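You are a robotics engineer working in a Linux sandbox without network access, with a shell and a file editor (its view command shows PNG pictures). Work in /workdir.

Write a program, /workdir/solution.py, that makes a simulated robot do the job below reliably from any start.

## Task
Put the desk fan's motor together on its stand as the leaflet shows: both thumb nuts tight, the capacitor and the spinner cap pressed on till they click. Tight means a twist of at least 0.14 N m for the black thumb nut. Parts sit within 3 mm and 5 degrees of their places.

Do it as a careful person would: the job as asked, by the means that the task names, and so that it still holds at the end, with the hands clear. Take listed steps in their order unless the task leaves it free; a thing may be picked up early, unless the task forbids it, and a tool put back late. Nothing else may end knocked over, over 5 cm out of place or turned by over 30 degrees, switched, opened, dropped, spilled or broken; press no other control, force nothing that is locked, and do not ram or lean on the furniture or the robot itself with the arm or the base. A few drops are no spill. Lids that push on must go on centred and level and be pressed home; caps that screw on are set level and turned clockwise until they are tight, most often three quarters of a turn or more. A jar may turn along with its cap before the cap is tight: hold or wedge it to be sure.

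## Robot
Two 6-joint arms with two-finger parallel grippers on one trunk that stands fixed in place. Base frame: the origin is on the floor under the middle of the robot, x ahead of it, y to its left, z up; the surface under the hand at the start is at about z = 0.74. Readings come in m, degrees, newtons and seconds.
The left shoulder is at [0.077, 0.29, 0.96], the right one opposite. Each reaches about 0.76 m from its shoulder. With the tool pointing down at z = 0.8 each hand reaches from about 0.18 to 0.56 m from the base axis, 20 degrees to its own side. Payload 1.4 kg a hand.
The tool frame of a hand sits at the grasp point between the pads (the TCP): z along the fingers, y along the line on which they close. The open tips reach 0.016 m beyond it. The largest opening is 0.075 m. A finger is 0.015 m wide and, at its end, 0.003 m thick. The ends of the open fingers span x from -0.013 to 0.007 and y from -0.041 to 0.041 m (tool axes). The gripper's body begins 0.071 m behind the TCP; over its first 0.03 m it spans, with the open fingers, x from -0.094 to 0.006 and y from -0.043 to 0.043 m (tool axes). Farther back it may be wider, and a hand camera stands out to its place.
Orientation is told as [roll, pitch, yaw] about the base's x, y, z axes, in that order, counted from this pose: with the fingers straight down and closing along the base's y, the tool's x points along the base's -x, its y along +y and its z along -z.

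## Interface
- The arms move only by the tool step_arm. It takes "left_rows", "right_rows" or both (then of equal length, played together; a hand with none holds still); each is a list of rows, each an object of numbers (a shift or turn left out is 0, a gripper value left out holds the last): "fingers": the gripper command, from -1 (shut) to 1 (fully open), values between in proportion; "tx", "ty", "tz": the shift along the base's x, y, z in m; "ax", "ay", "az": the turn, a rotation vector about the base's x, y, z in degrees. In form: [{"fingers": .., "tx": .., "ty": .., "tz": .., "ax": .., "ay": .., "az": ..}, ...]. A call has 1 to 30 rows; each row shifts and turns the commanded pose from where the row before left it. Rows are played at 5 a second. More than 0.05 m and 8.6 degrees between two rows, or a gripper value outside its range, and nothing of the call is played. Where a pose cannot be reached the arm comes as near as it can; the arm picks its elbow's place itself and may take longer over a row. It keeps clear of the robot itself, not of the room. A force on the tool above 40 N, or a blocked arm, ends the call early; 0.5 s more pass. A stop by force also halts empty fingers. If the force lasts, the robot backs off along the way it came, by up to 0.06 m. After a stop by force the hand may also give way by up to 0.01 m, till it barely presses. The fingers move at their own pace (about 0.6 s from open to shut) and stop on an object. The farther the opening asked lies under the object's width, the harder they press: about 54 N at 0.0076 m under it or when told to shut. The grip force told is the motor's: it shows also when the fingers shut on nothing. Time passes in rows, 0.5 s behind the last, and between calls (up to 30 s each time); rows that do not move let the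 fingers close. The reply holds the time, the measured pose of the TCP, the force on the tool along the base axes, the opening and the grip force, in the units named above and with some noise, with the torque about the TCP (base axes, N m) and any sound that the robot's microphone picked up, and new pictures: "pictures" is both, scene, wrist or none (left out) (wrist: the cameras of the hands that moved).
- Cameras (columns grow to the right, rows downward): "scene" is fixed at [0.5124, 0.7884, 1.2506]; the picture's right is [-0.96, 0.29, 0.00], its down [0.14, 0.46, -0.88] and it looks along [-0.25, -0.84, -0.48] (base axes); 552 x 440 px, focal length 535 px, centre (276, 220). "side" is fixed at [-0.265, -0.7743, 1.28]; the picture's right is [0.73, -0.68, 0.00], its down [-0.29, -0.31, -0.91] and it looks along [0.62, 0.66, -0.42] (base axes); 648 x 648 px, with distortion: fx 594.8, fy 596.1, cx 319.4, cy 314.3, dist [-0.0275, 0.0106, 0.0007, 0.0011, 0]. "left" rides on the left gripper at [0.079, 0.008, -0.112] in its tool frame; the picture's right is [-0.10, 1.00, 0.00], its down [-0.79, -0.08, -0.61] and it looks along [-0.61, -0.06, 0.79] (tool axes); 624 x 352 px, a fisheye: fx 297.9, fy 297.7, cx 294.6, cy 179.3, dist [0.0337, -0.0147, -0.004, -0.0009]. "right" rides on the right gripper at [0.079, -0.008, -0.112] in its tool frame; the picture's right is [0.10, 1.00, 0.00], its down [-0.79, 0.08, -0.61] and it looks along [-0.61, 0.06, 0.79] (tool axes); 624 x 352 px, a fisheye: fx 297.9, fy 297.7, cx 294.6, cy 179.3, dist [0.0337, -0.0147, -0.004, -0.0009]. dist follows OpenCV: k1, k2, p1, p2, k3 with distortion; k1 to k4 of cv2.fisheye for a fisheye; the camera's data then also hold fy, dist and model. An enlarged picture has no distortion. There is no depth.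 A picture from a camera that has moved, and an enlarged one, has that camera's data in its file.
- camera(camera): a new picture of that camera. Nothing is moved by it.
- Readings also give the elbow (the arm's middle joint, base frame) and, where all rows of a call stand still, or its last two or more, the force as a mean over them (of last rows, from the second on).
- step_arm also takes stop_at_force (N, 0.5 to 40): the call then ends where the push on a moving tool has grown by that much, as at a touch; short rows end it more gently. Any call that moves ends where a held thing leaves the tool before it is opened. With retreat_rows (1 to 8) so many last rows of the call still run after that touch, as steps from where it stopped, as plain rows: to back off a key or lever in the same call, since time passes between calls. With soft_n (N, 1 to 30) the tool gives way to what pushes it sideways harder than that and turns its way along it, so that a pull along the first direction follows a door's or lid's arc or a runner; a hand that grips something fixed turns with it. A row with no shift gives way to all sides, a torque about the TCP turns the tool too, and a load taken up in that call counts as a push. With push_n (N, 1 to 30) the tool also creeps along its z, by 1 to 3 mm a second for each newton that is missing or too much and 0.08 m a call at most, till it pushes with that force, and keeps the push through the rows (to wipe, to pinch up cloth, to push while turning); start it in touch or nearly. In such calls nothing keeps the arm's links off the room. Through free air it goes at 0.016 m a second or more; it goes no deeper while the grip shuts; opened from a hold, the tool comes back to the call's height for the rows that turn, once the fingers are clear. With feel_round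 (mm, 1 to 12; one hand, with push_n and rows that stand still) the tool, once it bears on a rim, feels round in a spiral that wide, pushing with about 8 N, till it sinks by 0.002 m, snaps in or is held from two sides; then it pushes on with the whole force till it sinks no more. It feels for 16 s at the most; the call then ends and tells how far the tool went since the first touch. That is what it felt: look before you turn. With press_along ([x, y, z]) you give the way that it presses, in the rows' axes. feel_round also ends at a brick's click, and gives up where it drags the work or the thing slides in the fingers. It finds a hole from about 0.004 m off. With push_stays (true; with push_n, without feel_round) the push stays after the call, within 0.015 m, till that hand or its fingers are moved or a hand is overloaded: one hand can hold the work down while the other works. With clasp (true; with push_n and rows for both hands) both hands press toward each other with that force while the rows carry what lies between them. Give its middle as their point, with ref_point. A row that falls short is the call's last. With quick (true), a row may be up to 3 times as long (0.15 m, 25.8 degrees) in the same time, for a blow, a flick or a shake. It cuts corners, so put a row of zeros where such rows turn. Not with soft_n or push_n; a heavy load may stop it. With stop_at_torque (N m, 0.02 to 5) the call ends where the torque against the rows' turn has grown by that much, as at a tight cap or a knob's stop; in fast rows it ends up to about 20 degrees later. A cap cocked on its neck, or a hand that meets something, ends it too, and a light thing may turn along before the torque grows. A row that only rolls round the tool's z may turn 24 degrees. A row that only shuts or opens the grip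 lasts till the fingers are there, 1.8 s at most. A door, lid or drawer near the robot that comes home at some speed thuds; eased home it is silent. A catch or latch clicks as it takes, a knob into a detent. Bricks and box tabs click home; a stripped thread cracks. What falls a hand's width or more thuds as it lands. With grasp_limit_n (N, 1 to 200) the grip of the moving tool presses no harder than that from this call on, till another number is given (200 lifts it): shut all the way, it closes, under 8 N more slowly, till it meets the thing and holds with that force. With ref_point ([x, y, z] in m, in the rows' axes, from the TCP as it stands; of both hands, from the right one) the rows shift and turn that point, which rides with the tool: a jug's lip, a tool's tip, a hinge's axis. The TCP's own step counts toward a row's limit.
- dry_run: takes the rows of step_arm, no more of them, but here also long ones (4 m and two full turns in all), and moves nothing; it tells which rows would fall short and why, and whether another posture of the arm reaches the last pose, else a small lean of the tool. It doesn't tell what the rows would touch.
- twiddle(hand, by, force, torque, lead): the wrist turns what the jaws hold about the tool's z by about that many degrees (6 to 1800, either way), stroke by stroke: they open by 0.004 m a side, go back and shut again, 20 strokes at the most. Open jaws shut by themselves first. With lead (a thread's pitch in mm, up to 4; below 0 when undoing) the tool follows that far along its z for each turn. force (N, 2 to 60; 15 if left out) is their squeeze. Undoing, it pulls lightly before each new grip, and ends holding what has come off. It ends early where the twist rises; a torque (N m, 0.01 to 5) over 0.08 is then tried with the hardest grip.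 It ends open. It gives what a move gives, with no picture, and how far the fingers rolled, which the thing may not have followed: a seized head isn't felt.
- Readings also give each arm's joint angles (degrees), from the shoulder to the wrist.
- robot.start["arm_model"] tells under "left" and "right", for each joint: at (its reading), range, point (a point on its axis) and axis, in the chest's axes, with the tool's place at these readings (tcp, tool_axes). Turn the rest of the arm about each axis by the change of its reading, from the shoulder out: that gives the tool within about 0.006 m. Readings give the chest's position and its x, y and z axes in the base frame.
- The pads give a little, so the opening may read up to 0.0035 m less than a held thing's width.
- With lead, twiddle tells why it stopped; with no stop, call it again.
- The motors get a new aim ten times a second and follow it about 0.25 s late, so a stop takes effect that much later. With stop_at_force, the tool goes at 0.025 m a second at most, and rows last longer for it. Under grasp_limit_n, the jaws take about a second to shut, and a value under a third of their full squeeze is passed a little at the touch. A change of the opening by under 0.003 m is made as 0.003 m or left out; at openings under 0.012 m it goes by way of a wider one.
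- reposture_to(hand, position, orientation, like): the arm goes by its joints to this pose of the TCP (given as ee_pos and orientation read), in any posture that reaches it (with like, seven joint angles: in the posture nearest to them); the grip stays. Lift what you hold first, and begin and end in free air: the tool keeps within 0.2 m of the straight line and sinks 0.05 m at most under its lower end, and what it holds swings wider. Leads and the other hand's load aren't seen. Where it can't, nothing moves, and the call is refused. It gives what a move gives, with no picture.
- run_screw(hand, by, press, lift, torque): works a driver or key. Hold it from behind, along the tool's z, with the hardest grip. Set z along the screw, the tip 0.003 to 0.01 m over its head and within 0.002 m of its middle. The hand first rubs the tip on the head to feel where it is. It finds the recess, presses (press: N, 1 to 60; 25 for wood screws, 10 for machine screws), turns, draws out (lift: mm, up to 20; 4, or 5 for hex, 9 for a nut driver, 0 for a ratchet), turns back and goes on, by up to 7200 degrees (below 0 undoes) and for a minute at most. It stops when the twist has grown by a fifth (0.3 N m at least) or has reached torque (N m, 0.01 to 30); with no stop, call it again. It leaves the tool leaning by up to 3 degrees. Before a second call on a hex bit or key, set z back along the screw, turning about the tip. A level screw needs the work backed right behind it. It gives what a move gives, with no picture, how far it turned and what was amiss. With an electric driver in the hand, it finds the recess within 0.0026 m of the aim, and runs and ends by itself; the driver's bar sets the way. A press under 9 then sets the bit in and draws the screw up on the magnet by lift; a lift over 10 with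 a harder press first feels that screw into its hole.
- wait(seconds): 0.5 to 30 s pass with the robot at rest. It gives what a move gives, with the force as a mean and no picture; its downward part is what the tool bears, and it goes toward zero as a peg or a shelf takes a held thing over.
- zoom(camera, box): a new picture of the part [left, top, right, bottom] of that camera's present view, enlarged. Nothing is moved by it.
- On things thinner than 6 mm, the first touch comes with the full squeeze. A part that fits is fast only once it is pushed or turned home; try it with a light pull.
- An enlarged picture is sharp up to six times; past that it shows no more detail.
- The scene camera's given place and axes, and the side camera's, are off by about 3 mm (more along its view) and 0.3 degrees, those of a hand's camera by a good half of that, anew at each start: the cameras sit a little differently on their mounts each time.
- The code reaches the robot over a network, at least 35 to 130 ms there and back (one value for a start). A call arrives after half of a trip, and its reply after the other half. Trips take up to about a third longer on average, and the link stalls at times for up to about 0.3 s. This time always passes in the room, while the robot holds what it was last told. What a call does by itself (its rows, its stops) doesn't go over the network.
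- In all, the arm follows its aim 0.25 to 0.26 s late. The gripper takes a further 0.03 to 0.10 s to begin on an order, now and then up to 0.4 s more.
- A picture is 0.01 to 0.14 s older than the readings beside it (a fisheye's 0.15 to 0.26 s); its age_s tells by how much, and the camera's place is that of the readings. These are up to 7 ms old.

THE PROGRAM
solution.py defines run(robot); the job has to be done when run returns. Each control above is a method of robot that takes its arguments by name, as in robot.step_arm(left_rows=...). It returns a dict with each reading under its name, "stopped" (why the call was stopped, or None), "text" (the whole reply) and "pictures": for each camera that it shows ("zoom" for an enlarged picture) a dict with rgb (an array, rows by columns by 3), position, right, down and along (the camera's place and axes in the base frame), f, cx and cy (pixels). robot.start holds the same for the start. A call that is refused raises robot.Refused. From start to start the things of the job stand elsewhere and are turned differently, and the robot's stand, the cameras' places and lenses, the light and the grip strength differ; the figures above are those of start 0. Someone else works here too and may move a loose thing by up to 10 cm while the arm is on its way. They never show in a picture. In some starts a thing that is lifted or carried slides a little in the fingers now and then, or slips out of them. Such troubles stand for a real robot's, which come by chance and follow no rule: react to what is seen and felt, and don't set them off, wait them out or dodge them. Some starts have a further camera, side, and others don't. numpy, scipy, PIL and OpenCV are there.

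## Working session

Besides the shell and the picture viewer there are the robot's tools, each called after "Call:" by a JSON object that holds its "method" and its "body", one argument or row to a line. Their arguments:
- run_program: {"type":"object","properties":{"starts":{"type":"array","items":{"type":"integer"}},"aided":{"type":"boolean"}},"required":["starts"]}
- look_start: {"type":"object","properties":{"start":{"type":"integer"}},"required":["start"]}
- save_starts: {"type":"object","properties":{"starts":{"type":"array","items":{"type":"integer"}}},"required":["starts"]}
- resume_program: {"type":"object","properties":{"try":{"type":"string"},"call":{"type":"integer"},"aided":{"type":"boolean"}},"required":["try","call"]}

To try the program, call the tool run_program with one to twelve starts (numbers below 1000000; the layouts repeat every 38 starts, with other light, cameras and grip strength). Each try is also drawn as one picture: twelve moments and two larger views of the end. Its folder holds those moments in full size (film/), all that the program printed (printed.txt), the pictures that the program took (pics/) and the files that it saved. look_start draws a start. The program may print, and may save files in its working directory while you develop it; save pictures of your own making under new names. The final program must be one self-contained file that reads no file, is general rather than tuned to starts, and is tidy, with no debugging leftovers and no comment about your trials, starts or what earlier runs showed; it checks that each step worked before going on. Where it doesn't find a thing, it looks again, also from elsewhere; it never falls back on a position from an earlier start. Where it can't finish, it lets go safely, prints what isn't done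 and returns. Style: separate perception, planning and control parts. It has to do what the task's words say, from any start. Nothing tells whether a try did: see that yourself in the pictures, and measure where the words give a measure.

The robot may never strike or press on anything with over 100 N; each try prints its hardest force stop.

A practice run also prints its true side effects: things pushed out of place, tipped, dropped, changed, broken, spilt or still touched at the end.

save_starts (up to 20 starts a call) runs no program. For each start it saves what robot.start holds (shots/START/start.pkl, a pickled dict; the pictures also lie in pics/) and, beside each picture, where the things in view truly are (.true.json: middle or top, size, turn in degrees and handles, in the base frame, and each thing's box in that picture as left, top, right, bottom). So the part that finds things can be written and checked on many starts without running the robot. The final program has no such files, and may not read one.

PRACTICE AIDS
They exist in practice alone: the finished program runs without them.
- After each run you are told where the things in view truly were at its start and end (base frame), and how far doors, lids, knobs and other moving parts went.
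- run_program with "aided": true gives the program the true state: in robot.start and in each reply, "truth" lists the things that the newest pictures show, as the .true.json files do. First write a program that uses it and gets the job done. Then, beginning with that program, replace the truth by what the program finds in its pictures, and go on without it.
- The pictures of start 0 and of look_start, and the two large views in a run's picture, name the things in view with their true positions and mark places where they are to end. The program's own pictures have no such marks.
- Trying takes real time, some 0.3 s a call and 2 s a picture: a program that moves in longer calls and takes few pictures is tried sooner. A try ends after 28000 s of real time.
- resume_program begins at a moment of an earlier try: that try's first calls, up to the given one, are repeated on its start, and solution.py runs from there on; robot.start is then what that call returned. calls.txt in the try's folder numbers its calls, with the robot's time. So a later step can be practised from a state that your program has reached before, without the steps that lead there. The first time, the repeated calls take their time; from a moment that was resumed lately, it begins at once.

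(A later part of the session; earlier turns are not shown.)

```bash
cd /workdir && cat src/50_plan.py
```

```text
# ======================================================================================
# Planning
# ======================================================================================

PAD_SPOTS = ((1, 10, 0.0), (1, 7, 0.1), (1, 12.5, 0.4), (3.7, 13, 1.2), (-2.5, 13, 1.2))
WIDEST = 0.075
HIGHEST = 0.985  # of the tool: higher up, the wrist may meet a shelf over the bench
APPROACH = 30 * MM
TRAVEL_MARGIN = 20 * MM
LEANS = {"seat": 33, "seat at a slant": 47}


def gaps(poses, bodies, obstacles, most, floor=TABLE):
    """For each tool pose: how far, up to most, the bodies on the tool are from the floor and the obstacles."""
    least = np.full(len(poses), most)
    for shape, local in bodies:
        T = poses @ local
        corners = carry(T, shape.hull)
        low, high = corners.min(1), corners.max(1)
        least = np.minimum(least, low[:, 2] - floor)
        for other, U, other_low, other_high in obstacles:
            near = np.flatnonzero(np.all((low < other_high + most) & (high > other_low - most), axis=1))
            relative = inverse(U) @ T[near]
            for solid, probes, X in ((other, shape.probes, relative), (shape, other.probes, inverse(relative))):
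                if len(near):
                    distances = solid.distance(carry(X, probes).reshape(-1, 3), most)
                    least[near] = np.minimum(least[near], distances.reshape(len(near), -1).min(1))
    return least


def boxed(bodies):
    """Obstacles, each with the box around it."""
    return [(shape, T, carry(T, shape.hull).min(0), carry(T, shape.hull).max(0)) for shape, T in bodies]


def bare_hand(gap):
    return [(hand_shape(gap), np.eye(4)), (CAMERA_BODY, np.eye(4))]


def loaded_hand(hand, gap):
    return bare_hand(gap) + ([(hand.load.shape, hand.load.local)] if hand.load else [])


def covers(body, point):
    """Whether the point lies within the box round a body, or just over it."""
    corners = carry(body[1], body[0].hull)
    return np.all(np.abs(point - np.clip(point, corners.min(0), corners.max(0))) < 3 * MM)


def drawn_out(T, distance):
    """The tool raised in such a way that the open fingers slide off what is between them."""
    across = T[:3, 1]
    return shifted(T, np.multiply.outer(distance, unit(UP - across * across[2])))


def steepness(T):
    """Degrees between the fingers and straight down."""
    return np.degrees(np.arccos(np.clip(-T[..., 2, 2], -1, 1)))


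def footprint(kind):
    """The radius that a thing takes up on the table."""
    return np.linalg.norm((kind.shape.hull - kind.middle)[:, :3 if kind.sides else 2], axis=1).max()


class Holds:
    """Ways to grip a thing: the tool's poses in its frame, by direction (rows) and by the place of the pads."""

    def __init__(self, poses, widths, costs):
        self.poses, self.widths, self.costs = np.array(poses), np.array(widths), np.array(costs)

    @staticmethod
    @functools.lru_cache(maxsize=None)
    def of(kind):
        """All holds on a kind, but for those that its symmetry gives."""
        leans = np.arange(-180, 180, 5)
        yaws = np.arange(0, 360 // kind.fold, 15 if kind.fold == 3 else 90) if kind.fold else [0]
        ways = [(way, kind.widths[int(yaw % 180 == 0)], kind.holds, 0.0) for yaw in yaws for way in tool_rotation(yaw, leans)]
        if kind.tumbles:
            ways += [(about((1, 0, 0), side) @ way, kind.widths[2], np.full_like(kind.holds, kind.middle[2]), 2.0)
                     for side in (90, -90) for way in tool_rotation(0, leans if kind.fold else [0])]
        spots = list(itertools.product(range(len(kind.holds)), PAD_SPOTS))
        return Holds([[pose(heights[rank] * UP - way @ (x, 0, z) * MM, way) for rank, (x, z, _) in spots]
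                      for way, _, heights, _ in ways], [width for _, width, _, _ in ways],
                     [[way[3] + 0.3 * rank + spot[2] for rank, spot in spots] for way in ways])


class Options:
    """The costs of the tool's poses for each hold (rows) at each place of a thing (columns).

    The room round a pose is slow to work out, so only the poses that promise most are probed.
    """

    def __init__(self, planner, hand, thing, holds, goal, rows=True):
        self.planner, self.holds, self.goal = planner, holds, goal
        poses = goal.places[None] @ holds.poses[:, :1]
        steep, askew = steepness(poses), np.abs(poses[..., 2, 1])
        usable = (steep < goal.steepest) & (askew < 0.45) & np.reshape(rows, (-1, 1))
        costs = np.full(usable.shape, np.inf)
        costs[usable] = (steep[usable] / 25) ** 2 + (askew[usable] / 0.2) ** 2 + np.maximum(
            planner.strain(hand, poses[usable]), 0.7 * planner.strain(hand, raised(poses[usable], goal.rise)))
        for T in thing.tried if goal.taking else []:
            costs += 6 * np.exp(-np.sum((poses - T)[..., :3, :3] ** 2, (-1, -2)) / 0.2)
        way, place = np.nonzero(np.isfinite(costs + goal.costs))
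        ends = np.array([(5.5, 0, 16), (-3.3, 0, 16), (-97, 0, -51), (88, 0, -105)]) * MM
        heights = np.einsum("nj,nvkj->nvk", goal.places[place, 2, :3], carry(holds.poses, ends)[way]).min(2)
        heights += goal.drop + (goal.places[:, 2, 3] - lowest(thing.shape, goal.places))[place, None]
        heights -= (askew[way, place] * (holds.widths[way] / 2 + 6 * MM))[:, None]
        low = np.where(heights > 1.2 * MM, 2 * np.maximum(1 - heights / (3.5 * MM), 0) ** 2, np.inf)
        self.costs = np.full((*holds.costs.shape, len(goal.places)), np.inf, np.float32)
        self.costs[way, :, place] = (costs + goal.costs)[way, place][:, None] + low
        self.costs = self.costs.reshape(-1, len(goal.places))
        self.openings = np.zeros(self.costs.shape, np.float32)
        self.boards = boxed([(board.shape, board.pose) for board in planner.world.boards])
        self.obstacles = planner.obstacles(*planner.world.boards, *([] if goal.taking else [thing]))

    def hoped(self):
        return self.costs.min(1)

    def known(self):
        return np.where(self.openings > 0, self.costs, np.inf)

    def probe(self, other_costs, scatter):
        """Works out the room at the poses that are cheapest together with the other costs of their holds."""
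        totals = np.where(self.openings > 0, np.inf, self.costs + other_costs[:, None]).ravel()
        chosen = np.flatnonzero(np.isfinite(totals))
        chosen = chosen[np.argsort(totals[chosen] + scatter * self.planner.random.normal(size=len(chosen)))[:60]]
        rows, columns = np.unravel_index(chosen, self.costs.shape)
        widths = self.holds.widths[rows // self.holds.costs.shape[1]]
        for width in np.unique(widths):
            at = rows[widths == width], columns[widths == width]
            poses = self.goal.places[at[1]] @ self.holds.poses.reshape(-1, 4, 4)[at[0]]
            clear = gaps(poses, bare_hand(width)[:1], self.boards, 2 * MM) > MM
            best = np.full(len(poses), np.inf)
            self.openings[at] = width
            for extra in (12 * MM, 7 * MM) if self.goal.taking else (6 * MM,):
                opening, open_to = min(width + extra, WIDEST), np.flatnonzero(clear & (best > 1))
                room = gaps(poses[open_to], bare_hand(opening), self.obstacles, 6 * MM, 0.0)
                room[gaps(poses[open_to], bare_hand(opening)[:1], self.boards, 2 * MM) < MM] = 0
                cost = np.where(room > 1.3 * MM, 4 * (1 - room / (6 * MM)) ** 2 + (extra == 7 * MM) / 2, np.inf)
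                better = open_to[cost < best[open_to]]
                self.openings[at[0][better], at[1][better]] = opening
                best[open_to] = np.minimum(best[open_to], cost)
            self.costs[at] += best

    def best(self, row):
        column = self.known()[row].argmin()
        return Reach(self.goal.places[column], self.holds.poses.reshape(-1, 4, 4)[row],
                     self.holds.widths[row // self.holds.costs.shape[1]], float(self.openings[row, column]))


class Goal:
    """Places for a thing, each with a cost. The tool comes down on them from rise above, no steeper than steepest.

    Let go there, the thing will sink by drop."""

    def __init__(self, places, costs=0.0, steepest=56, rise=APPROACH, taking=False, drop=0.0):
        self.places, self.costs = np.array(places).reshape(-1, 4, 4), costs
        self.steepest, self.rise, self.taking, self.drop = steepest, rise, taking, drop


class Reach:
    """A thing's place, the tool's pose in its frame, the width there and the opening of the fingers round it."""

    def __init__(self, place, hold, width, opening):
        self.place, self.hold, self.width, self.opening = place, hold, width, opening
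        self.pose = place @ hold


class Planner:
    def __init__(self, world):
        self.world = world
        self.random = np.random.default_rng(0)

    def obstacles(self, *left_out):
        held = [hand.load for hand in self.world.hands]
        return boxed(self.world.bodies(*left_out, *held) + self.world.fixtures + self.world.keep_out)

    def hands_for(self, point):
        """The hands: empty ones first, and of those the nearer."""
        return sorted(self.world.hands, key=lambda hand: (hand.load is not None, np.linalg.norm(hand.base - point)))

    def strain(self, hand, poses):
        """The cost of tool poses for the arm: infinite out of reach."""
        q = hand.model.solve(poses)
        slack = hand.chain.slack(q)
        with np.errstate(invalid="ignore"):
            cost = (np.maximum(12 - slack, 0) / 5) ** 2 + (q[..., 5] / 2.5) ** 2
        return np.where(slack > 2.5, cost, np.inf)

    # ---- paths

    def _lifted(self, hand, q, height):
        """A posture with the tool turned as at q but at this height, as little nearer to the base as need be."""
        T = hand.model.forward(q)
        inward = unit((hand.base - T[:3, 3]) * (1, 1, 0))
        options = hand.model.solve(shifted(T, max(height - T[2, 3], 0) * UP + np.outer(np.arange(0, 0.2, 0.01), inward)))
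        options = options[hand.chain.slack(options) > 3]
        return options[0] if len(options) else q

    def _detours(self, hand, start, goal):
        yield []
        for height in (0.83, 0.87, 0.91, 0.95):
            first, last = self._lifted(hand, start, height), self._lifted(hand, goal, height)
            yield [first, last]
            yield [first, np.r_[last[:5], first[5]], last]
            yield [first, np.r_[first[:5], last[5]], last]
        for _ in range(40):
            height = self.random.uniform(0.85, 0.97)
            first, last = self._lifted(hand, start, height), self._lifted(hand, goal, height)
            between = (first + last) / 2 + self.random.normal(size=6) * np.radians([10, 15, 15, 20, 10, 40])
            if hand.chain.slack(between) > 3:
                yield [first, between, last]

    def route(self, hand, goal, gap):
        """Postures that lead clear of everything to the goal, and the room at each; None if there are none."""
        bodies = loaded_hand(hand, gap)
        obstacles = self.obstacles() + boxed([b for other in self.world.hands if other is not hand for b in other.bodies()])
        best, best_spare = None, -0.4 * TRAVEL_MARGIN
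        for vias in self._detours(hand, hand.q, goal):
            stops = [hand.q] + vias + [goal]
            legs = [np.linspace(a, b, 2 + int(np.abs(b - a).max() / np.radians(2.5)))[1:] for a, b in zip(stops, stops[1:])]
            path = np.vstack([hand.q] + legs)
            slack = hand.chain.slack(path)
            if slack.min() < min(slack[0], slack[-1], 2) - 0.5:
                continue
            poses = hand.model.forward(path)
            if poses[:, 2, 3].max() > max(HIGHEST, poses[0, 2, 3]) + 0.02:
                continue
            room = gaps(poses, bodies, obstacles, 1.5 * TRAVEL_MARGIN)
            tips = carry(poses, [(0, 0, 0), (0.05, 0, 0)])
            way = np.r_[0, np.cumsum(np.linalg.norm(np.diff(tips, axis=0), axis=2).max(1))]
            ends = np.minimum(room[[0, -1]], 0.6 * room[[0, -1]])
            needed = np.minimum(np.minimum(ends[0] + 0.15 * way, ends[1] + 0.15 * (way[-1] - way)), TRAVEL_MARGIN)
            spare = (room - needed).min()
            if spare >= -1e-6:
                return path, room
            if spare > best_spare and np.all(room > 0.5 * needed):
                best, best_spare = (path, room), spare
        return best

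    def above(self, hand, least):
        """The lowest pose of the tool, at least so far over the present one, that is clear; else the highest in reach."""
        distances = np.arange(0, 0.14, 5 * MM)
        poses = (raised if hand.load else drawn_out)(hand.pose, distances)
        within = np.logical_and.accumulate((hand.chain.slack(hand.model.solve(poses)) > 1) & (poses[:, 2, 3] < HIGHEST))
        clear = gaps(poses, loaded_hand(hand, hand.gap), self.obstacles(), 8 * MM) > 7 * MM
        good = np.flatnonzero(within & clear & (distances >= least))
        return poses[good[0] if len(good) else max(within.sum() - 1, 0)]

    # ---- views

    def view(self, hand, point, distance, shunned=(), facing=None):
        """A pose of the tool whose camera sees the point past the fingers, from about this distance, not along
        the shunned directions and, if facing is given, from that side or its opposite. None if there is none."""
        grid = np.meshgrid(np.arange(0, 360, 15), np.arange(-20, 41, 10), distance * np.array([0.85, 1, 1.2, 1.45, 1.75]))
        yaws, leans, distances = (values.ravel() for values in grid)
        rotations = tool_rotation(yaws, leans)
        sights = rotations @ hand.mount[:3, :3] @ unit((0, -0.3, 1))
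        eyes = point - sights * distances[:, None]
        poses = pose(eyes - rotations @ hand.mount[:3, 3], rotations)
        costs = self.strain(hand, poses) + 6 * (1 + sights[:, 2]) + (4 * np.log(distances / distance)) ** 2
        costs += np.nan_to_num(np.abs(hand.model.solve(poses) - hand.q).max(1)) / 3
        costs += 0.1 * self.random.normal(size=len(costs))
        for sight in shunned:
            costs += 8 * np.exp((sights @ sight - 1) / 0.06)
        if facing is not None:
            costs += 25 * np.maximum(0.55 - np.abs(sights @ facing), 0)
        costs[poses[:, 2, 3] > HIGHEST] = np.inf
        obstacles, others = self.obstacles(), [body for body in self.world.bodies() if not covers(body, point)]
        for some in np.array_split(np.argsort(costs)[:np.isfinite(costs).sum()], 16):
            for k in some[gaps(poses[some], loaded_hand(hand, hand.gap), obstacles, 0.02) > 0.015]:
                if not any(shape.blocks(carry(inverse(T), [point]), carry(inverse(T), eyes[k]))[0] for shape, T in others):
                    return poses[k]
        return None

    # ---- grasps

    def _cheapest(self, holds, tables):
        """The hold that is cheapest over all these options, as its cost and a reach for each; None if none is clear."""
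        own = holds.costs.ravel()
        for trial in range(40):
            for k, table in enumerate(tables):
                costs = [other.known().min(1) for other in tables[:k]] + [other.hoped() for other in tables[k + 1:]]
                table.probe(own + sum(costs), 0.2 + 0.12 * trial)
            totals = own + sum(table.known().min(1) for table in tables)
            if totals.min() <= (own + sum(table.hoped() for table in tables)).min() + 0.3 + 0.25 * trial:
                break
        row = totals.argmin()
        return (totals[row], *[table.best(row) for table in tables]) if np.isfinite(totals[row]) else None

    def transfer(self, hand, thing, goal, skews=(0,)):
        """The cost of the best way for a hand to take a thing to the goal, the grasp and the release; or None.

        The fingers may be turned from where they would lie flat on it by one of the skews (degrees)."""
        holds, alike = Holds.of(thing.kind), thing.kind.alike
        places = [turned_about(thing.pose, thing.centre, yawed(skew)) @ alike for skew in skews]
        take = Options(self, hand, thing, holds, Goal(places, np.repeat(np.abs(skews) / 10, len(alike)), taking=True))
        rows = np.isfinite(take.hoped()).reshape(holds.costs.shape).any(1)
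        return self._cheapest(holds, [take, Options(self, hand, thing, holds, goal, rows)]) if rows.any() else None

    def release(self, hand, width, goal):
        """The best way to bring what the hand holds to the goal, or None."""
        holds = Holds([[inverse(hand.load.local)]], [width], [[0.0]])
        found = self._cheapest(holds, [Options(self, hand, hand.load, holds, goal)])
        return found and found[1]

    def next_move(self, thing, seat, short, purposes):
        """The hand and the grasp with which a part gets on, and the first of the purposes that can be served."""
        for purpose, hand in itertools.product(purposes, self.hands_for(thing.centre)):
            if purpose in LEANS:
                goal = self.seat(thing, seat, LEANS[purpose], short)
            else:
                goal = self.set_down(hand, thing, purpose)
            found = goal and self.transfer(hand, thing, goal, (0, 12, -12, 24, -24) if purpose == "as it is" else (0,))
            if found:
                return hand, found[1], purpose
        return None

    # ---- goals

    def seat(self, thing, seat, steepest, short):
        """The thing on its seat, or short of it, any way round that will do."""
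        kind = thing.kind
        ways = pose(rotation=turns(UP, np.radians(np.arange(0, 360, 10)))) if kind is BLADE else kind.alike
        return Goal(raised(self.world.stand.pose @ seat @ ways, short), 0.0, steepest, kind.mouth + 14 * MM - short)

    def spots(self, hand, thing, count=4):
        """Free points on the boards or between them at a good distance from the hand's base, with their costs."""
        world, radius = self.world, footprint(thing.kind)
        small, large = (board.centre for board in world.boards)
        points = np.array([(x, y, TABLE) for x in small[0] + np.arange(-0.13, 0.11, 0.012)
                           for y in np.arange(large[1] - 0.07, small[1] + 0.045, 0.012)])
        costs = ((np.linalg.norm((points - hand.base)[:, :2], axis=1) - 0.36) / 0.04) ** 2
        for board in world.boards:
            outside = (np.abs(carry(inverse(board.pose), points)) - board.shape.hull.max(0))[:, :2].max(1)
            costs[np.abs(outside) < min(radius, 0.03) + 10 * MM] = np.inf
            points[outside < 0, 2] = BOARD_TOP
        for other in [world.stand] + world.loose_parts(thing):
            room = np.linalg.norm((points - other.centre)[:, :2], axis=1) - radius - footprint(other.kind)
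            costs += np.where(room > 15 * MM, (8 if other.kind.mouth < 20 * MM else 12) * np.maximum(1 - room / 0.07, 0) ** 2, np.inf)
        found = []
        while len(found) < count and np.isfinite(costs.min()):
            found.append((points[costs.argmin()], costs.min()))
            costs[np.linalg.norm(points - found[-1][0], axis=1) < 0.05] = np.inf
        return found

    def set_down(self, hand, thing, how, drop=0.0):
        """A part on a free spot: on its foot, or so near to it that it drops on it; on its side; or as it is."""
        kind = thing.kind
        if how == "as it is":
            ways = [(thing.pose[:3, :3], 0.0)]
        elif how == "on its side":
            ways = [(about((0, 1, 0), side * degrees), cost) for side in (1, -1) for degrees, cost in ((90, 0), (103, 3))
                    if kind.sides]
        elif kind.tumbles:
            axes = [(0, 1, 0), (1, 0, 0)][:1 + bool(kind.fold)]
            ways = [(about(axis, degrees), (degrees / 9) ** 2) for axis in axes for degrees in (0, 8, -8, 16, -16)]
        else:
            ways = [(np.eye(3), 0.0)] * (kind is not ROTOR)
        places, costs = [], []
        for (point, spot_cost), (way, way_cost), yaw in itertools.product(self.spots(hand, thing), ways, range(0, 360, 20)):
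            T = pose(point - yawed(yaw) @ way @ kind.middle, yawed(yaw) @ way)
            places.append(raised(T, point[2] + drop - lowest(kind.shape, T)))
            away = T[:3, 2] @ unit((point - hand.base) * (1, 1, 0))
            costs.append(spot_cost + way_cost + (3 * abs(away) + 5 * max(away, 0)) * (how == "on its side"))
        return Goal(places, np.array(costs), drop=drop) if places else None

    def site_cost(self, T):
        """How awkward it is to work on the stand at these poses."""
        left, right = self.world.hands

        def beyond(hand, seat):
            span = np.linalg.norm((carry(T, seat[:3, 3]) - hand.base)[..., :2], axis=-1)
            return (np.maximum(span - 0.42, 0) / 0.035) ** 2 + (np.maximum(0.28 - span, 0) / 0.03) ** 2

        costs = 1.5 * beyond(left, CAP.seats[0]) + beyond(right, SHELL.seats[0]) + 0.5 * beyond(left, CAPACITOR.seats[0])
        for seat in NUT.seats:
            costs += 0.2 * beyond(left, seat) + 0.5 * np.minimum(beyond(left, seat), beyond(right, seat))
        for part in self.world.loose_parts():
            room = np.linalg.norm((carry(T, STAND.middle) - part.centre)[..., :2], axis=-1) - footprint(part.kind)
            costs += 4 * np.maximum(1 - (room - 0.07) / 0.06, 0) ** 2
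        return costs

    def sites(self):
        """The stand at the better places to which it can be slid; None if it stands well enough."""
        world, here = self.world, self.world.stand.pose
        yaw, near = heading(here[:3, 0]), world.workplace[0, 0] + 0.035
        places = np.array([pose((x, y, TABLE), yawed(yaw + by)) for x in near + np.arange(0.055, 0.24, 0.015)
                           for y in np.arange(-0.09, 0.1, 0.015) for by in range(-75, 76, 15)])
        places = places[carry(places, STAND.shape.hull)[..., 0].min(1) > near]
        twists = np.array([twist_between(here, T) for T in places])
        costs = self.site_cost(places) + 1.0 + np.linalg.norm(twists[:, :3], axis=1) / 0.15 + (twists[:, 5] / 1.0) ** 2
        obstacles, plate, found = self.obstacles(world.stand), [(STAND.shape, np.eye(4))], []
        needed = np.minimum(gaps(here[None], plate, obstacles, 0.02, 0.0) + np.linspace(-MM, 0.02, 7), 15 * MM)
        for k in np.argsort(costs)[:min(np.sum(costs < self.site_cost(here)), 200)]:
            way = np.array([nudged(here, share * twists[k]) for share in np.linspace(0, 1, 7)])
            if len(found) < 25 and np.all(gaps(way, plate, obstacles, 0.02, 0.0) >= needed):
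                found.append(k)
        return Goal(places[found], 3 * costs[found], 40) if found else None

    def stroke(self, hand, nut, seat, opening):
        """The best clockwise turn round a nut, long, clear and in easy reach: its cost, the tool's pose on the
        stand at its beginning, and its degrees."""
        stand, arcs = self.world.stand.pose, [(np.inf, None, 0)]
        obstacles = self.obstacles(nut, *self.world.of_kind(SHELL))
        for lean in (0, 12, 24):
            rotations = tool_rotation(np.arange(360, -360, -7.5), lean)
            poses = pose(carry(stand @ seat, 8.5 * MM * UP) - rotations @ PAD, rotations)
            room = np.tile(gaps(poses[:48], bare_hand(opening), obstacles, 6 * MM), 2)
            strain = np.maximum(self.strain(hand, poses), self.strain(hand, raised(poses, APPROACH + 5 * MM)))
            costs = np.where(room > 2.5 * MM, strain + 3 * (1 - room / (6 * MM)) ** 2 + (lean / 15) ** 2, np.inf)
            with np.errstate(invalid="ignore"):
                smooth = np.abs(np.diff(hand.model.solve(poses), axis=0)).max(1) < 0.4
            arcs += [(costs[k:k + count].max() + 100 / count, inverse(stand) @ poses[k], 7.5 * (count - 1))
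                     for k in range(48) for count in range(5, 21) if smooth[k:k + count - 1].all()]
        return min(arcs, key=lambda arc: arc[0])
```

```bash
cd /workdir && cat src/60_arm.py src/65_seat.py
```

```text
# ======================================================================================
# Control
# ======================================================================================

STIFFNESS = np.array([80.0, 80.0, 80.0, 10.0, 10.0, 10.0])
STICKING = np.radians([0.19, 0.6, 0.33, 0.15, 0.26, 0.2])
HAIR, SCATTER = np.radians(0.06), np.radians(0.2)
LONGEST_ROW, WIDEST_TURN = 0.045, np.radians(7.8)


class Blocked(Setback):
    """An arm could not go where it was sent."""


class Arm:
    """Moves one arm. Its joints are springs (N m a radian) that stick, so the aim is kept ahead of each
    joint by what it sticks and by what it gives under the load. The aim itself cannot be read: it is
    reckoned from the rows and put right by how far the joints miss their goals in free air."""

    def __init__(self, robot, hand, planner):
        self.robot, self.hand, self.planner = robot, hand, planner
        self.aim, self.aim_doubt = hand.q.copy(), np.full(6, SCATTER ** 2)
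        self.sticking = STICKING.copy()
        self.opening, self.gripping = WIDEST, False
        self.heard, self.moment = "", np.zeros(3)

    def take(self, reply, passed=()):
        """Takes in the readings of a reply; passed are the postures on the way there."""
        hand = self.hand
        q = hand.chain.solve(read_pose(reply, hand.side))
        for motion in np.diff([hand.q, *passed, q], axis=0):
            hand.model.follow(motion)
        hand.q, hand.gap, self.moment = q, reply[hand.side + "_finger_gap"], np.array(reply[hand.side + "_moment"])
        self.heard += "".join(line for line in reply["text"].splitlines() if line.startswith("heard"))
        return reply

    def lose_aim(self):
        self.aim, self.aim_doubt = self.hand.q.copy(), np.full(6, np.radians(1) ** 2)

    def step(self, rows, passed=(), **options):
        return self.take(self.robot.step_arm(**{self.hand.side + "_rows": rows}, **options), passed)

    def _send(self, aims, passed=(), opening=None, quick=False):
        """Takes the aim through these postures, one a row."""
        poses, rows = self.hand.chain.forward(np.vstack([self.aim, *aims])), []
        for twist in map(twist_between, poses, poses[1:]):
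            size = max(np.linalg.norm(twist[:3]) / 0.049, np.linalg.norm(twist[3:]) / np.radians(8.5))
            count = 1 + int(size / (3 if quick else 1))
            values = np.r_[twist[:3], np.degrees(twist[3:])] / count
            rows += [dict(zip(("tx", "ty", "tz", "ax", "ay", "az"), values.tolist())) for _ in range(count)]
        rows.append({})
        if opening is not None:
            self.opening, rows[0]["fingers"] = opening, 2 * opening / WIDEST - 1
        for first in range(0, len(rows), 30):
            reply = self.step(rows[first:first + 30], passed[first:first + 30][:-2], **({"quick": True} if quick else {}))
            if reply["stopped"] or "out of reach" in reply["text"]:
                self.lose_aim()
                raise Blocked("the arm was stopped")
        self.aim = aims[-1].copy()

    def _give(self, q, push=0.0):
        """How far the joints give when the tool bears its load and pushes: by a force, or so many newtons down."""
        load = self.hand.load
        T, points, axes = self.hand.chain.frames(q)
        point = carry(T @ load.local, load.shape.centre * UP) if load else carry(T, (0, 0, 0.016))
        force = (load.kind.weight if load else 0) * UP + (push if np.ndim(push) else -push * UP)
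        return np.cross(axes, point - points) @ force / STIFFNESS

    def play(self, postures, opening=None, push=None, quick=False):
        """Goes through the postures, one a row; with a push (N, downward), it may be in touch."""
        hand = self.hand
        at, way, aims = hand.q, np.zeros(6), []
        for q in postures:
            moves = np.abs(q - at) > HAIR
            way, at = np.where(moves, np.sign(q - at), way), np.where(moves, q, at)
            aims.append(q + way * self.sticking + self._give(q, 0 if push is None else push))
            aims[-1][0] += abs(way[0]) * (way[0] * hand.model.BACKLASH - hand.model.trail)
        goal = aims[-1] - way * self.sticking - self._give(postures[-1])
        self._send(aims, postures if len(postures) > 4 else (), opening, quick)
        if push is None:
            miss = goal - hand.q
            gain = np.maximum(self.aim_doubt / (self.aim_doubt + SCATTER ** 2), 1 - 2 * SCATTER / (np.abs(miss) + 1e-9))
            self.aim -= gain * miss
            self.aim_doubt = self.aim_doubt * (1 - np.abs(way) * gain) + (SCATTER / 5) ** 2
            self.sticking = np.clip(self.sticking + 0.05 * way * np.clip(miss, -SCATTER, SCATTER), 0.7 * STICKING, 1.4 * STICKING)

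    def postures(self, poses):
        postures = self.hand.model.solve(np.asarray(poses))
        if np.any(self.hand.chain.slack(postures) < 0):
            raise Blocked("out of reach")
        return postures

    def glide(self, T, step=10 * MM, **options):
        """Goes along the straight line to a pose of the tool."""
        start = self.hand.pose
        twist = twist_between(start, T)
        count = 1 + int(max(np.linalg.norm(twist[:3]) / step, np.linalg.norm(twist[3:]) / np.radians(4)))
        self.play(self.postures([nudged(start, twist * k / count) for k in range(1, count + 1)]), **options)

    def settle(self, T, tolerance, point=(0, 0, 0.01), tries=4):
        """Corrects until the point (in the tool's frame) is where the pose T would have it."""
        miss = np.inf
        for _ in range(tries):
            before, miss = miss, np.linalg.norm((carry(self.hand.pose, point) - carry(T, point)) * (1, 1, 0.7))
            if miss < tolerance:
                break
            if miss > max(0.75 * before, 2.5 * MM):
                raise Blocked("something is in the way")
            self.glide(T)

    def travel(self, T, opening=None):
        """Goes to a pose of the tool on a way that is clear of everything."""
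        hand = self.hand
        route = self.planner.route(hand, self.postures(T), max(hand.gap, opening or 0))
        if not route:
            raise Blocked("no clear way")
        path, room = route
        poses = hand.chain.forward(path)
        twists = np.array(list(map(twist_between, poses, poses[1:])))
        pace = np.clip(0.2 + room[1:] / (1.5 * TRAVEL_MARGIN), 0.25, 1)
        rows = np.maximum(np.linalg.norm(twists[:, :3], axis=1) / LONGEST_ROW,
                          np.linalg.norm(twists[:, 3:], axis=1) / WIDEST_TURN) / pace
        clock = np.r_[0, np.cumsum(rows + 1e-6)]
        ticks = np.linspace(0, max(clock[-1] - 0.3, 0), 1 + int(np.ceil(clock[-1])))[1:].tolist() + [clock[-1]]
        self.play(np.array([np.interp(ticks, clock, joint) for joint in path.T]).T, opening)

    def rise(self, least=APPROACH):
        """Goes straight up till the hand and its load are clear of everything."""
        T = self.planner.above(self.hand, least)
        for _ in range(3):
            self.glide(T, 15 * MM)
            if self.hand.pose[2, 3] > T[2, 3] - 5 * MM:
                break

    def haul(self, T):
        """Slides what the hand grips over the table to the tool's pose T, pulling the harder the more it stays behind."""
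        start, force = self.hand.pose, np.zeros(3)
        twist = twist_between(start, T)
        count = 1 + int(max(np.linalg.norm(twist[:3]) / (20 * MM), np.linalg.norm(twist[3:]) / np.radians(15)))
        for share in [*np.arange(1, count + 1) / count, 1]:
            goal = nudged(start, share * twist)
            self.glide(goal, push=force)
            force += (goal - self.hand.pose)[:3, 3] * (1, 1, 0) / (10 * MM)
            if np.linalg.norm(force) > 14:
                raise Blocked("it does not slide")

    def press(self, q, newtons):
        """Pushes straight down from the posture q, by 3 N more with each row."""
        aim = q + self._give(q, newtons)
        count = 1 + int(np.abs(aim - self.aim).max() / np.abs(self._give(q, 3) - self._give(q)).max())
        self._send(np.linspace(self.aim, aim, count + 1)[1:])

    def relax(self):
        """Takes the aim back to where the arm is, so that it neither bears nor presses."""
        self._send(np.linspace(self.aim, self.hand.q, 2 + int(np.abs(self.aim - self.hand.q).max() / 0.04))[1:])

    def open(self, opening):
        self.opening, self.gripping = opening, False
        self.step([{"fingers": 2 * opening / WIDEST - 1}])

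    def shut(self, newtons):
        self.gripping = True
        self.step([{"fingers": -1.0}], grasp_limit_n=newtons)


class Crew:
    """The two arms, of which one works while the other keeps out of the way."""

    def __init__(self, robot, planner):
        self.planner, self.parked = planner, set()
        self.arms = [Arm(robot, hand, planner) for hand in planner.world.hands]

    def arm_of(self, hand):
        return next((arm for arm in self.arms if arm.hand is hand), None)

    def park(self, arm):
        if arm not in self.parked:
            side = np.sign(arm.hand.base[1])
            arm.travel(pose((0.27, 0.44 * side, 0.97), tool_rotation(20 * side)))
            self.parked.add(arm)

    def use(self, hand):
        """The arm of this hand, with the other one out of its way."""
        for arm in self.arms:
            if arm.hand is not hand:
                self.park(arm)
        self.parked.discard(self.arm_of(hand))
        return self.arm_of(hand)

    def gaze(self, point, distance, sights, shunned=(), facing=None):
        """Turns a hand's camera to the point from another side than the sights so far, to which it adds the new one.

        Gives that hand, or None."""
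        for hand in self.planner.hands_for(point):
            T = self.planner.view(hand, point, distance, [*sights, *shunned], facing)
            if T is not None:
                self.use(hand).travel(T)
                sights.append(unit(point - (hand.pose @ hand.mount)[:3, 3]))
                return hand
        return None
class Seating:
    """Brings the part in a hand down to its seat on the stand, or to so far short of it."""

    def __init__(self, arm, eyes, placed, short, guide):
        """placed is the part's pose on the stand; the guide is the part, if any, onto which it goes first."""
        self.arm, self.eyes, self.placed, self.short, self.guide = arm, eyes, placed, short, guide
        self.world, self.stand, self.hand, self.thing = eyes.world, eyes.world.stand, arm.hand, arm.hand.load
        self.mouth = self.thing.kind.mouth

    def goal(self, height):
        """The tool's pose with the part at this height over its seat."""
        T = raised(self.placed, height)
        if self.guide:
            origin, axis = self.guide.local[:3, 3], self.guide.local[:3, 2]
            level = carry(self.guide.local, self.guide.shape.hull)[:, 2].max()
            aside = (origin + axis * (level - origin[2]) / axis[2]) * (1, 1, 0)
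            T = shifted(T, aside * np.clip(2 * height / self.mouth - 0.5, 0, 1))
        return self.stand.pose @ T @ inverse(self.thing.local)

    def height(self):
        return (carry(inverse(self.stand.pose), self.thing.centre) - carry(self.placed, self.thing.kind.middle))[2]

    def look(self):
        self.eyes.watch_load(self.hand)
        self.eyes.watch_stand(self.hand)
        if self.guide:
            self.world.loosen(self.guide, doubt_of(0.3 * MM, 0.7, 3))
            self.eyes.measure(self.hand, self.guide)

    def stir(self, widest, rocking):
        """Rubs the part lightly round on what it has met, in a spiral, and rocks it by so many degrees."""
        height, steps = self.height() - 0.5 * MM, np.arange(27)
        T, pivot = self.goal(height), carry(self.stand.pose @ raised(self.placed, height), self.thing.kind.middle)
        spiral = np.linspace(0.2, 1, 27) * widest * np.exp(1j * (0.8 * steps + self.eyes.random.uniform(0, 7)))
        cone = np.radians(rocking) * np.minimum(np.minimum(steps + 1, 26 - steps) / 3, 1) * np.exp(0.55j * steps)
        poses = [shifted(turned_about(T, pivot, turn((b.real, b.imag, 0))), (a.real, a.imag, 0)) for a, b in zip(spiral, cone)]
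        self.arm.play(self.arm.postures([*poses, raised(T, -1.5 * MM)]), push=0.9)

    def sink(self):
        """Lowers the part as far as it is to go; tells whether it got there."""
        while self.height() > self.short + 2 * MM:
            before = self.height()
            step = (4 if before > self.mouth - 4 * MM else 14) * MM
            target = max(min(before - step, self.mouth - 2.5 * MM), self.short - MM)
            self.arm.glide(self.goal(target), 6 * MM, push=1.0)
            if self.height() > max(target + 0.25 * (before - target - 5 * MM), self.short) + 2 * MM:
                before = self.height()
                self.stir(*((4.4 * MM, 0) if before > self.mouth - 4 * MM else (1.5 * MM, 4)))
                if self.height() > max(before - 1.5 * MM, self.short + 2 * MM):
                    return False
        return True

    def enter(self, attempt):
        """Goes in from just over the mouth; tells whether the part is home."""
        self.arm.glide(self.goal(self.mouth + 3 * MM), 6 * MM)
        self.arm.settle(self.goal(self.mouth + 3 * MM), 1.1 * MM, self.thing.local[:3, 3], 3)
        return self.sink()

    def run(self):
        """Tells whether the part has gone on."""
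        self.arm.travel(self.goal(self.mouth + 14 * MM))
        for attempt in range(8):
            if attempt % 2 == 0 or self.hand.gap < self.hand.width - 5 * MM:
                self.look()
            if self.enter(attempt):
                return True
            self.arm.glide(self.goal(self.mouth + 8 * MM), 6 * MM, push=0.0)
        return False


class Snapping(Seating):
    """Sets a part on and presses it till it clicks."""

    def press(self):
        q = self.arm.postures(self.goal(self.height()))
        self.arm.heard = ""
        for newtons in (6, 11, 15, 19, 23, 27, 32):
            self.arm.press(q, newtons)
            if "snap" in self.arm.heard or "click" in self.arm.heard:
                return True
        self.arm.relax()
        return False

    def enter(self, attempt):
        return super().enter(attempt) and self.press()


class Clipping(Snapping):
    """Tips the capacitor into its clip, one corner first, draws it against two walls and sets it upright there."""

    DOWN = ((10, 2, 2, 1, 1), (8, 2, 2, 1, 1), (6, 2, 2, 1, 1))
    UPRIGHT = ((6.5, 0, 0, 1, 1), (6.5, -2, -2, 1, 1), (6, -2, -2, 1, 1), (6, -2, -2, 1, 0.6), (6, -2, -2, 1, 0.3),
               (6, -2, -1.5, 1, 0), (5, -2, -1, 0.7, 0), (5, -2, -1, 0.4, 0), (4, -2, -1, 0.2, 0), (4, -1.5, -1, 0, 0))

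    def tipped(self, corner, steps):
        """The tool's poses for steps of height, x and y (mm) and the shares of the leans toward x and y."""
        (sx, sy), axes, poses = corner, self.stand.pose[:3, :3], []
        for height, x, y, lean_x, lean_y in steps:
            foot = carry(self.stand.pose, self.placed[:3, 3] + height * MM * UP)
            lean = turn(axes @ np.radians([5 * sy * lean_y, -10 * sx * lean_x, 0]))
            poses.append(shifted(turned_about(self.goal(height * MM), foot, lean), axes @ (sx * x, sy * y, 0) * MM))
        return np.array(poses)

    def corners(self):
        """The corners of the clip into which the hand has room to tip the capacitor; the best first."""
        planner, costs = self.arm.planner, {}
        for corner in itertools.product((1, -1), repeat=2):
            poses = self.tipped(corner, self.DOWN + self.UPRIGHT)
            room = gaps(poses, bare_hand(self.hand.gap), planner.obstacles(), 5 * MM).min()
            costs[corner] = planner.strain(self.hand, poses).max() / 10 - room / MM
        return [corner for corner in sorted(costs, key=costs.get) if costs[corner] < 0]

    def enter(self, attempt):
        arm, corners = self.arm, self.corners()
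        if not corners:
            return super().enter(attempt)
        corner = corners[attempt % len(corners)]
        over = self.tipped(corner, [(13, 2, 2, 1, 1)])[0]
        arm.glide(over, 4 * MM)
        arm.settle(over, 1.2 * MM, self.thing.local[:3, 3], 2)
        arm.play(arm.postures(self.tipped(corner, self.DOWN)), push=0.8)
        pull = self.stand.pose[:3, :3] @ (-1.2 * corner[0], -1.0 * corner[1], -1.5)
        arm.play(arm.postures(self.tipped(corner, self.UPRIGHT)), push=pull)
        arm.glide(self.goal(2 * MM), 3 * MM, push=2.5)
        return self.height() < (5.5 + 0.4 * attempt) * MM and self.press()


class Screwing:
    """Runs a thumb nut down its stud with light strokes, and then tightens it with a firm grip."""

    OPENING, PITCH, START = 28 * MM, 0.8 * MM, 5 * MM
    TIGHT, ENOUGH = 0.24, 0.19

    def __init__(self, arm, eyes, nut, seat, first, degrees):
        """A stroke begins at the tool's pose first, on the stand, and turns by these degrees."""
        self.arm, self.eyes, self.nut, self.seat, self.first, self.degrees = arm, eyes, nut, seat, first, degrees
        self.world, self.hand = eyes.world, arm.hand

    def height(self):
        return (self.nut.local - self.seat)[2, 3]

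    def arc(self, step):
        """The tool's poses along a stroke, about so many degrees apart."""
        rotations = turns(UP, -np.radians(np.linspace(0, self.degrees, 1 + round(self.degrees / step))))
        return self.world.stand.pose @ raised(turned_about(self.first, self.seat[:3, 3], rotations), self.height())

    def look(self):
        self.eyes.watch_stand(self.hand)
        self.world.loosen(self.nut, doubt_of((0.1 * MM, 0.1 * MM, 0.7 * MM), 0.5))
        return self.eyes.measure(self.hand, self.nut)

    def grip(self, newtons):
        self.arm.shut(newtons)
        if not NUT.widths[0] - 5 * MM < self.hand.gap < NUT.widths[0] + 3 * MM:
            raise Setback("the fingers have missed the nut")

    def go_back(self, arc):
        self.arm.open(self.OPENING)
        self.arm.play(self.arm.postures(arc[-2::-1]), quick=True)

    def run_down(self, depth):
        """Turns the nut by so much of its thread; once it is down, the fingers slip on it."""
        advance = self.PITCH * self.degrees / 360
        for _ in range(int(np.ceil(depth / advance))):
            self.grip(15)
            self.arm.play(self.arm.postures(self.arc(12)[1:]), push=0.7, quick=True)
            self.nut.local = raised(self.nut.local, -np.clip(self.height(), 0, advance))
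            self.go_back(self.arc(15))

    def tighten(self):
        """Turns by small steps till the nut bears the torque; gives the greatest one that it has borne."""
        arm, most = self.arm, 0.0
        for stroke in range(5):
            self.grip(200)
            arc = self.arc(6)
            for k in range(1, len(arc) - stroke % 3):
                arm.glide(arc[k], push=0.3)
                wound_up = STIFFNESS[5] * (abs(arm.aim[5] - self.hand.q[5]) - 2 * STICKING[5])
                most = max(most, min(arm.moment[2], wound_up))
                if most >= self.TIGHT:
                    break
            arm.relax()
            if most >= (self.TIGHT if stroke < 2 else self.ENOUGH):
                break
            self.go_back(arc[:k + 1])
        arm.open(self.OPENING)
        return most

    def run(self):
        """Tells whether the nut is tight."""
        arm = self.arm
        arm.travel(raised(self.arc(15)[0], APPROACH), self.OPENING)
        self.look()
        arm.glide(self.arc(15)[0], 6 * MM)
        for _ in range(8):
            arm.settle(self.arc(15)[0], 1.0 * MM)
            depth = max(self.height(), 0) + 0.5 * MM
            self.run_down(min(depth, 1.8 * MM))
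            if depth < 1.8 * MM:
                return self.tighten() >= self.ENOUGH
            self.look()
        return False
```

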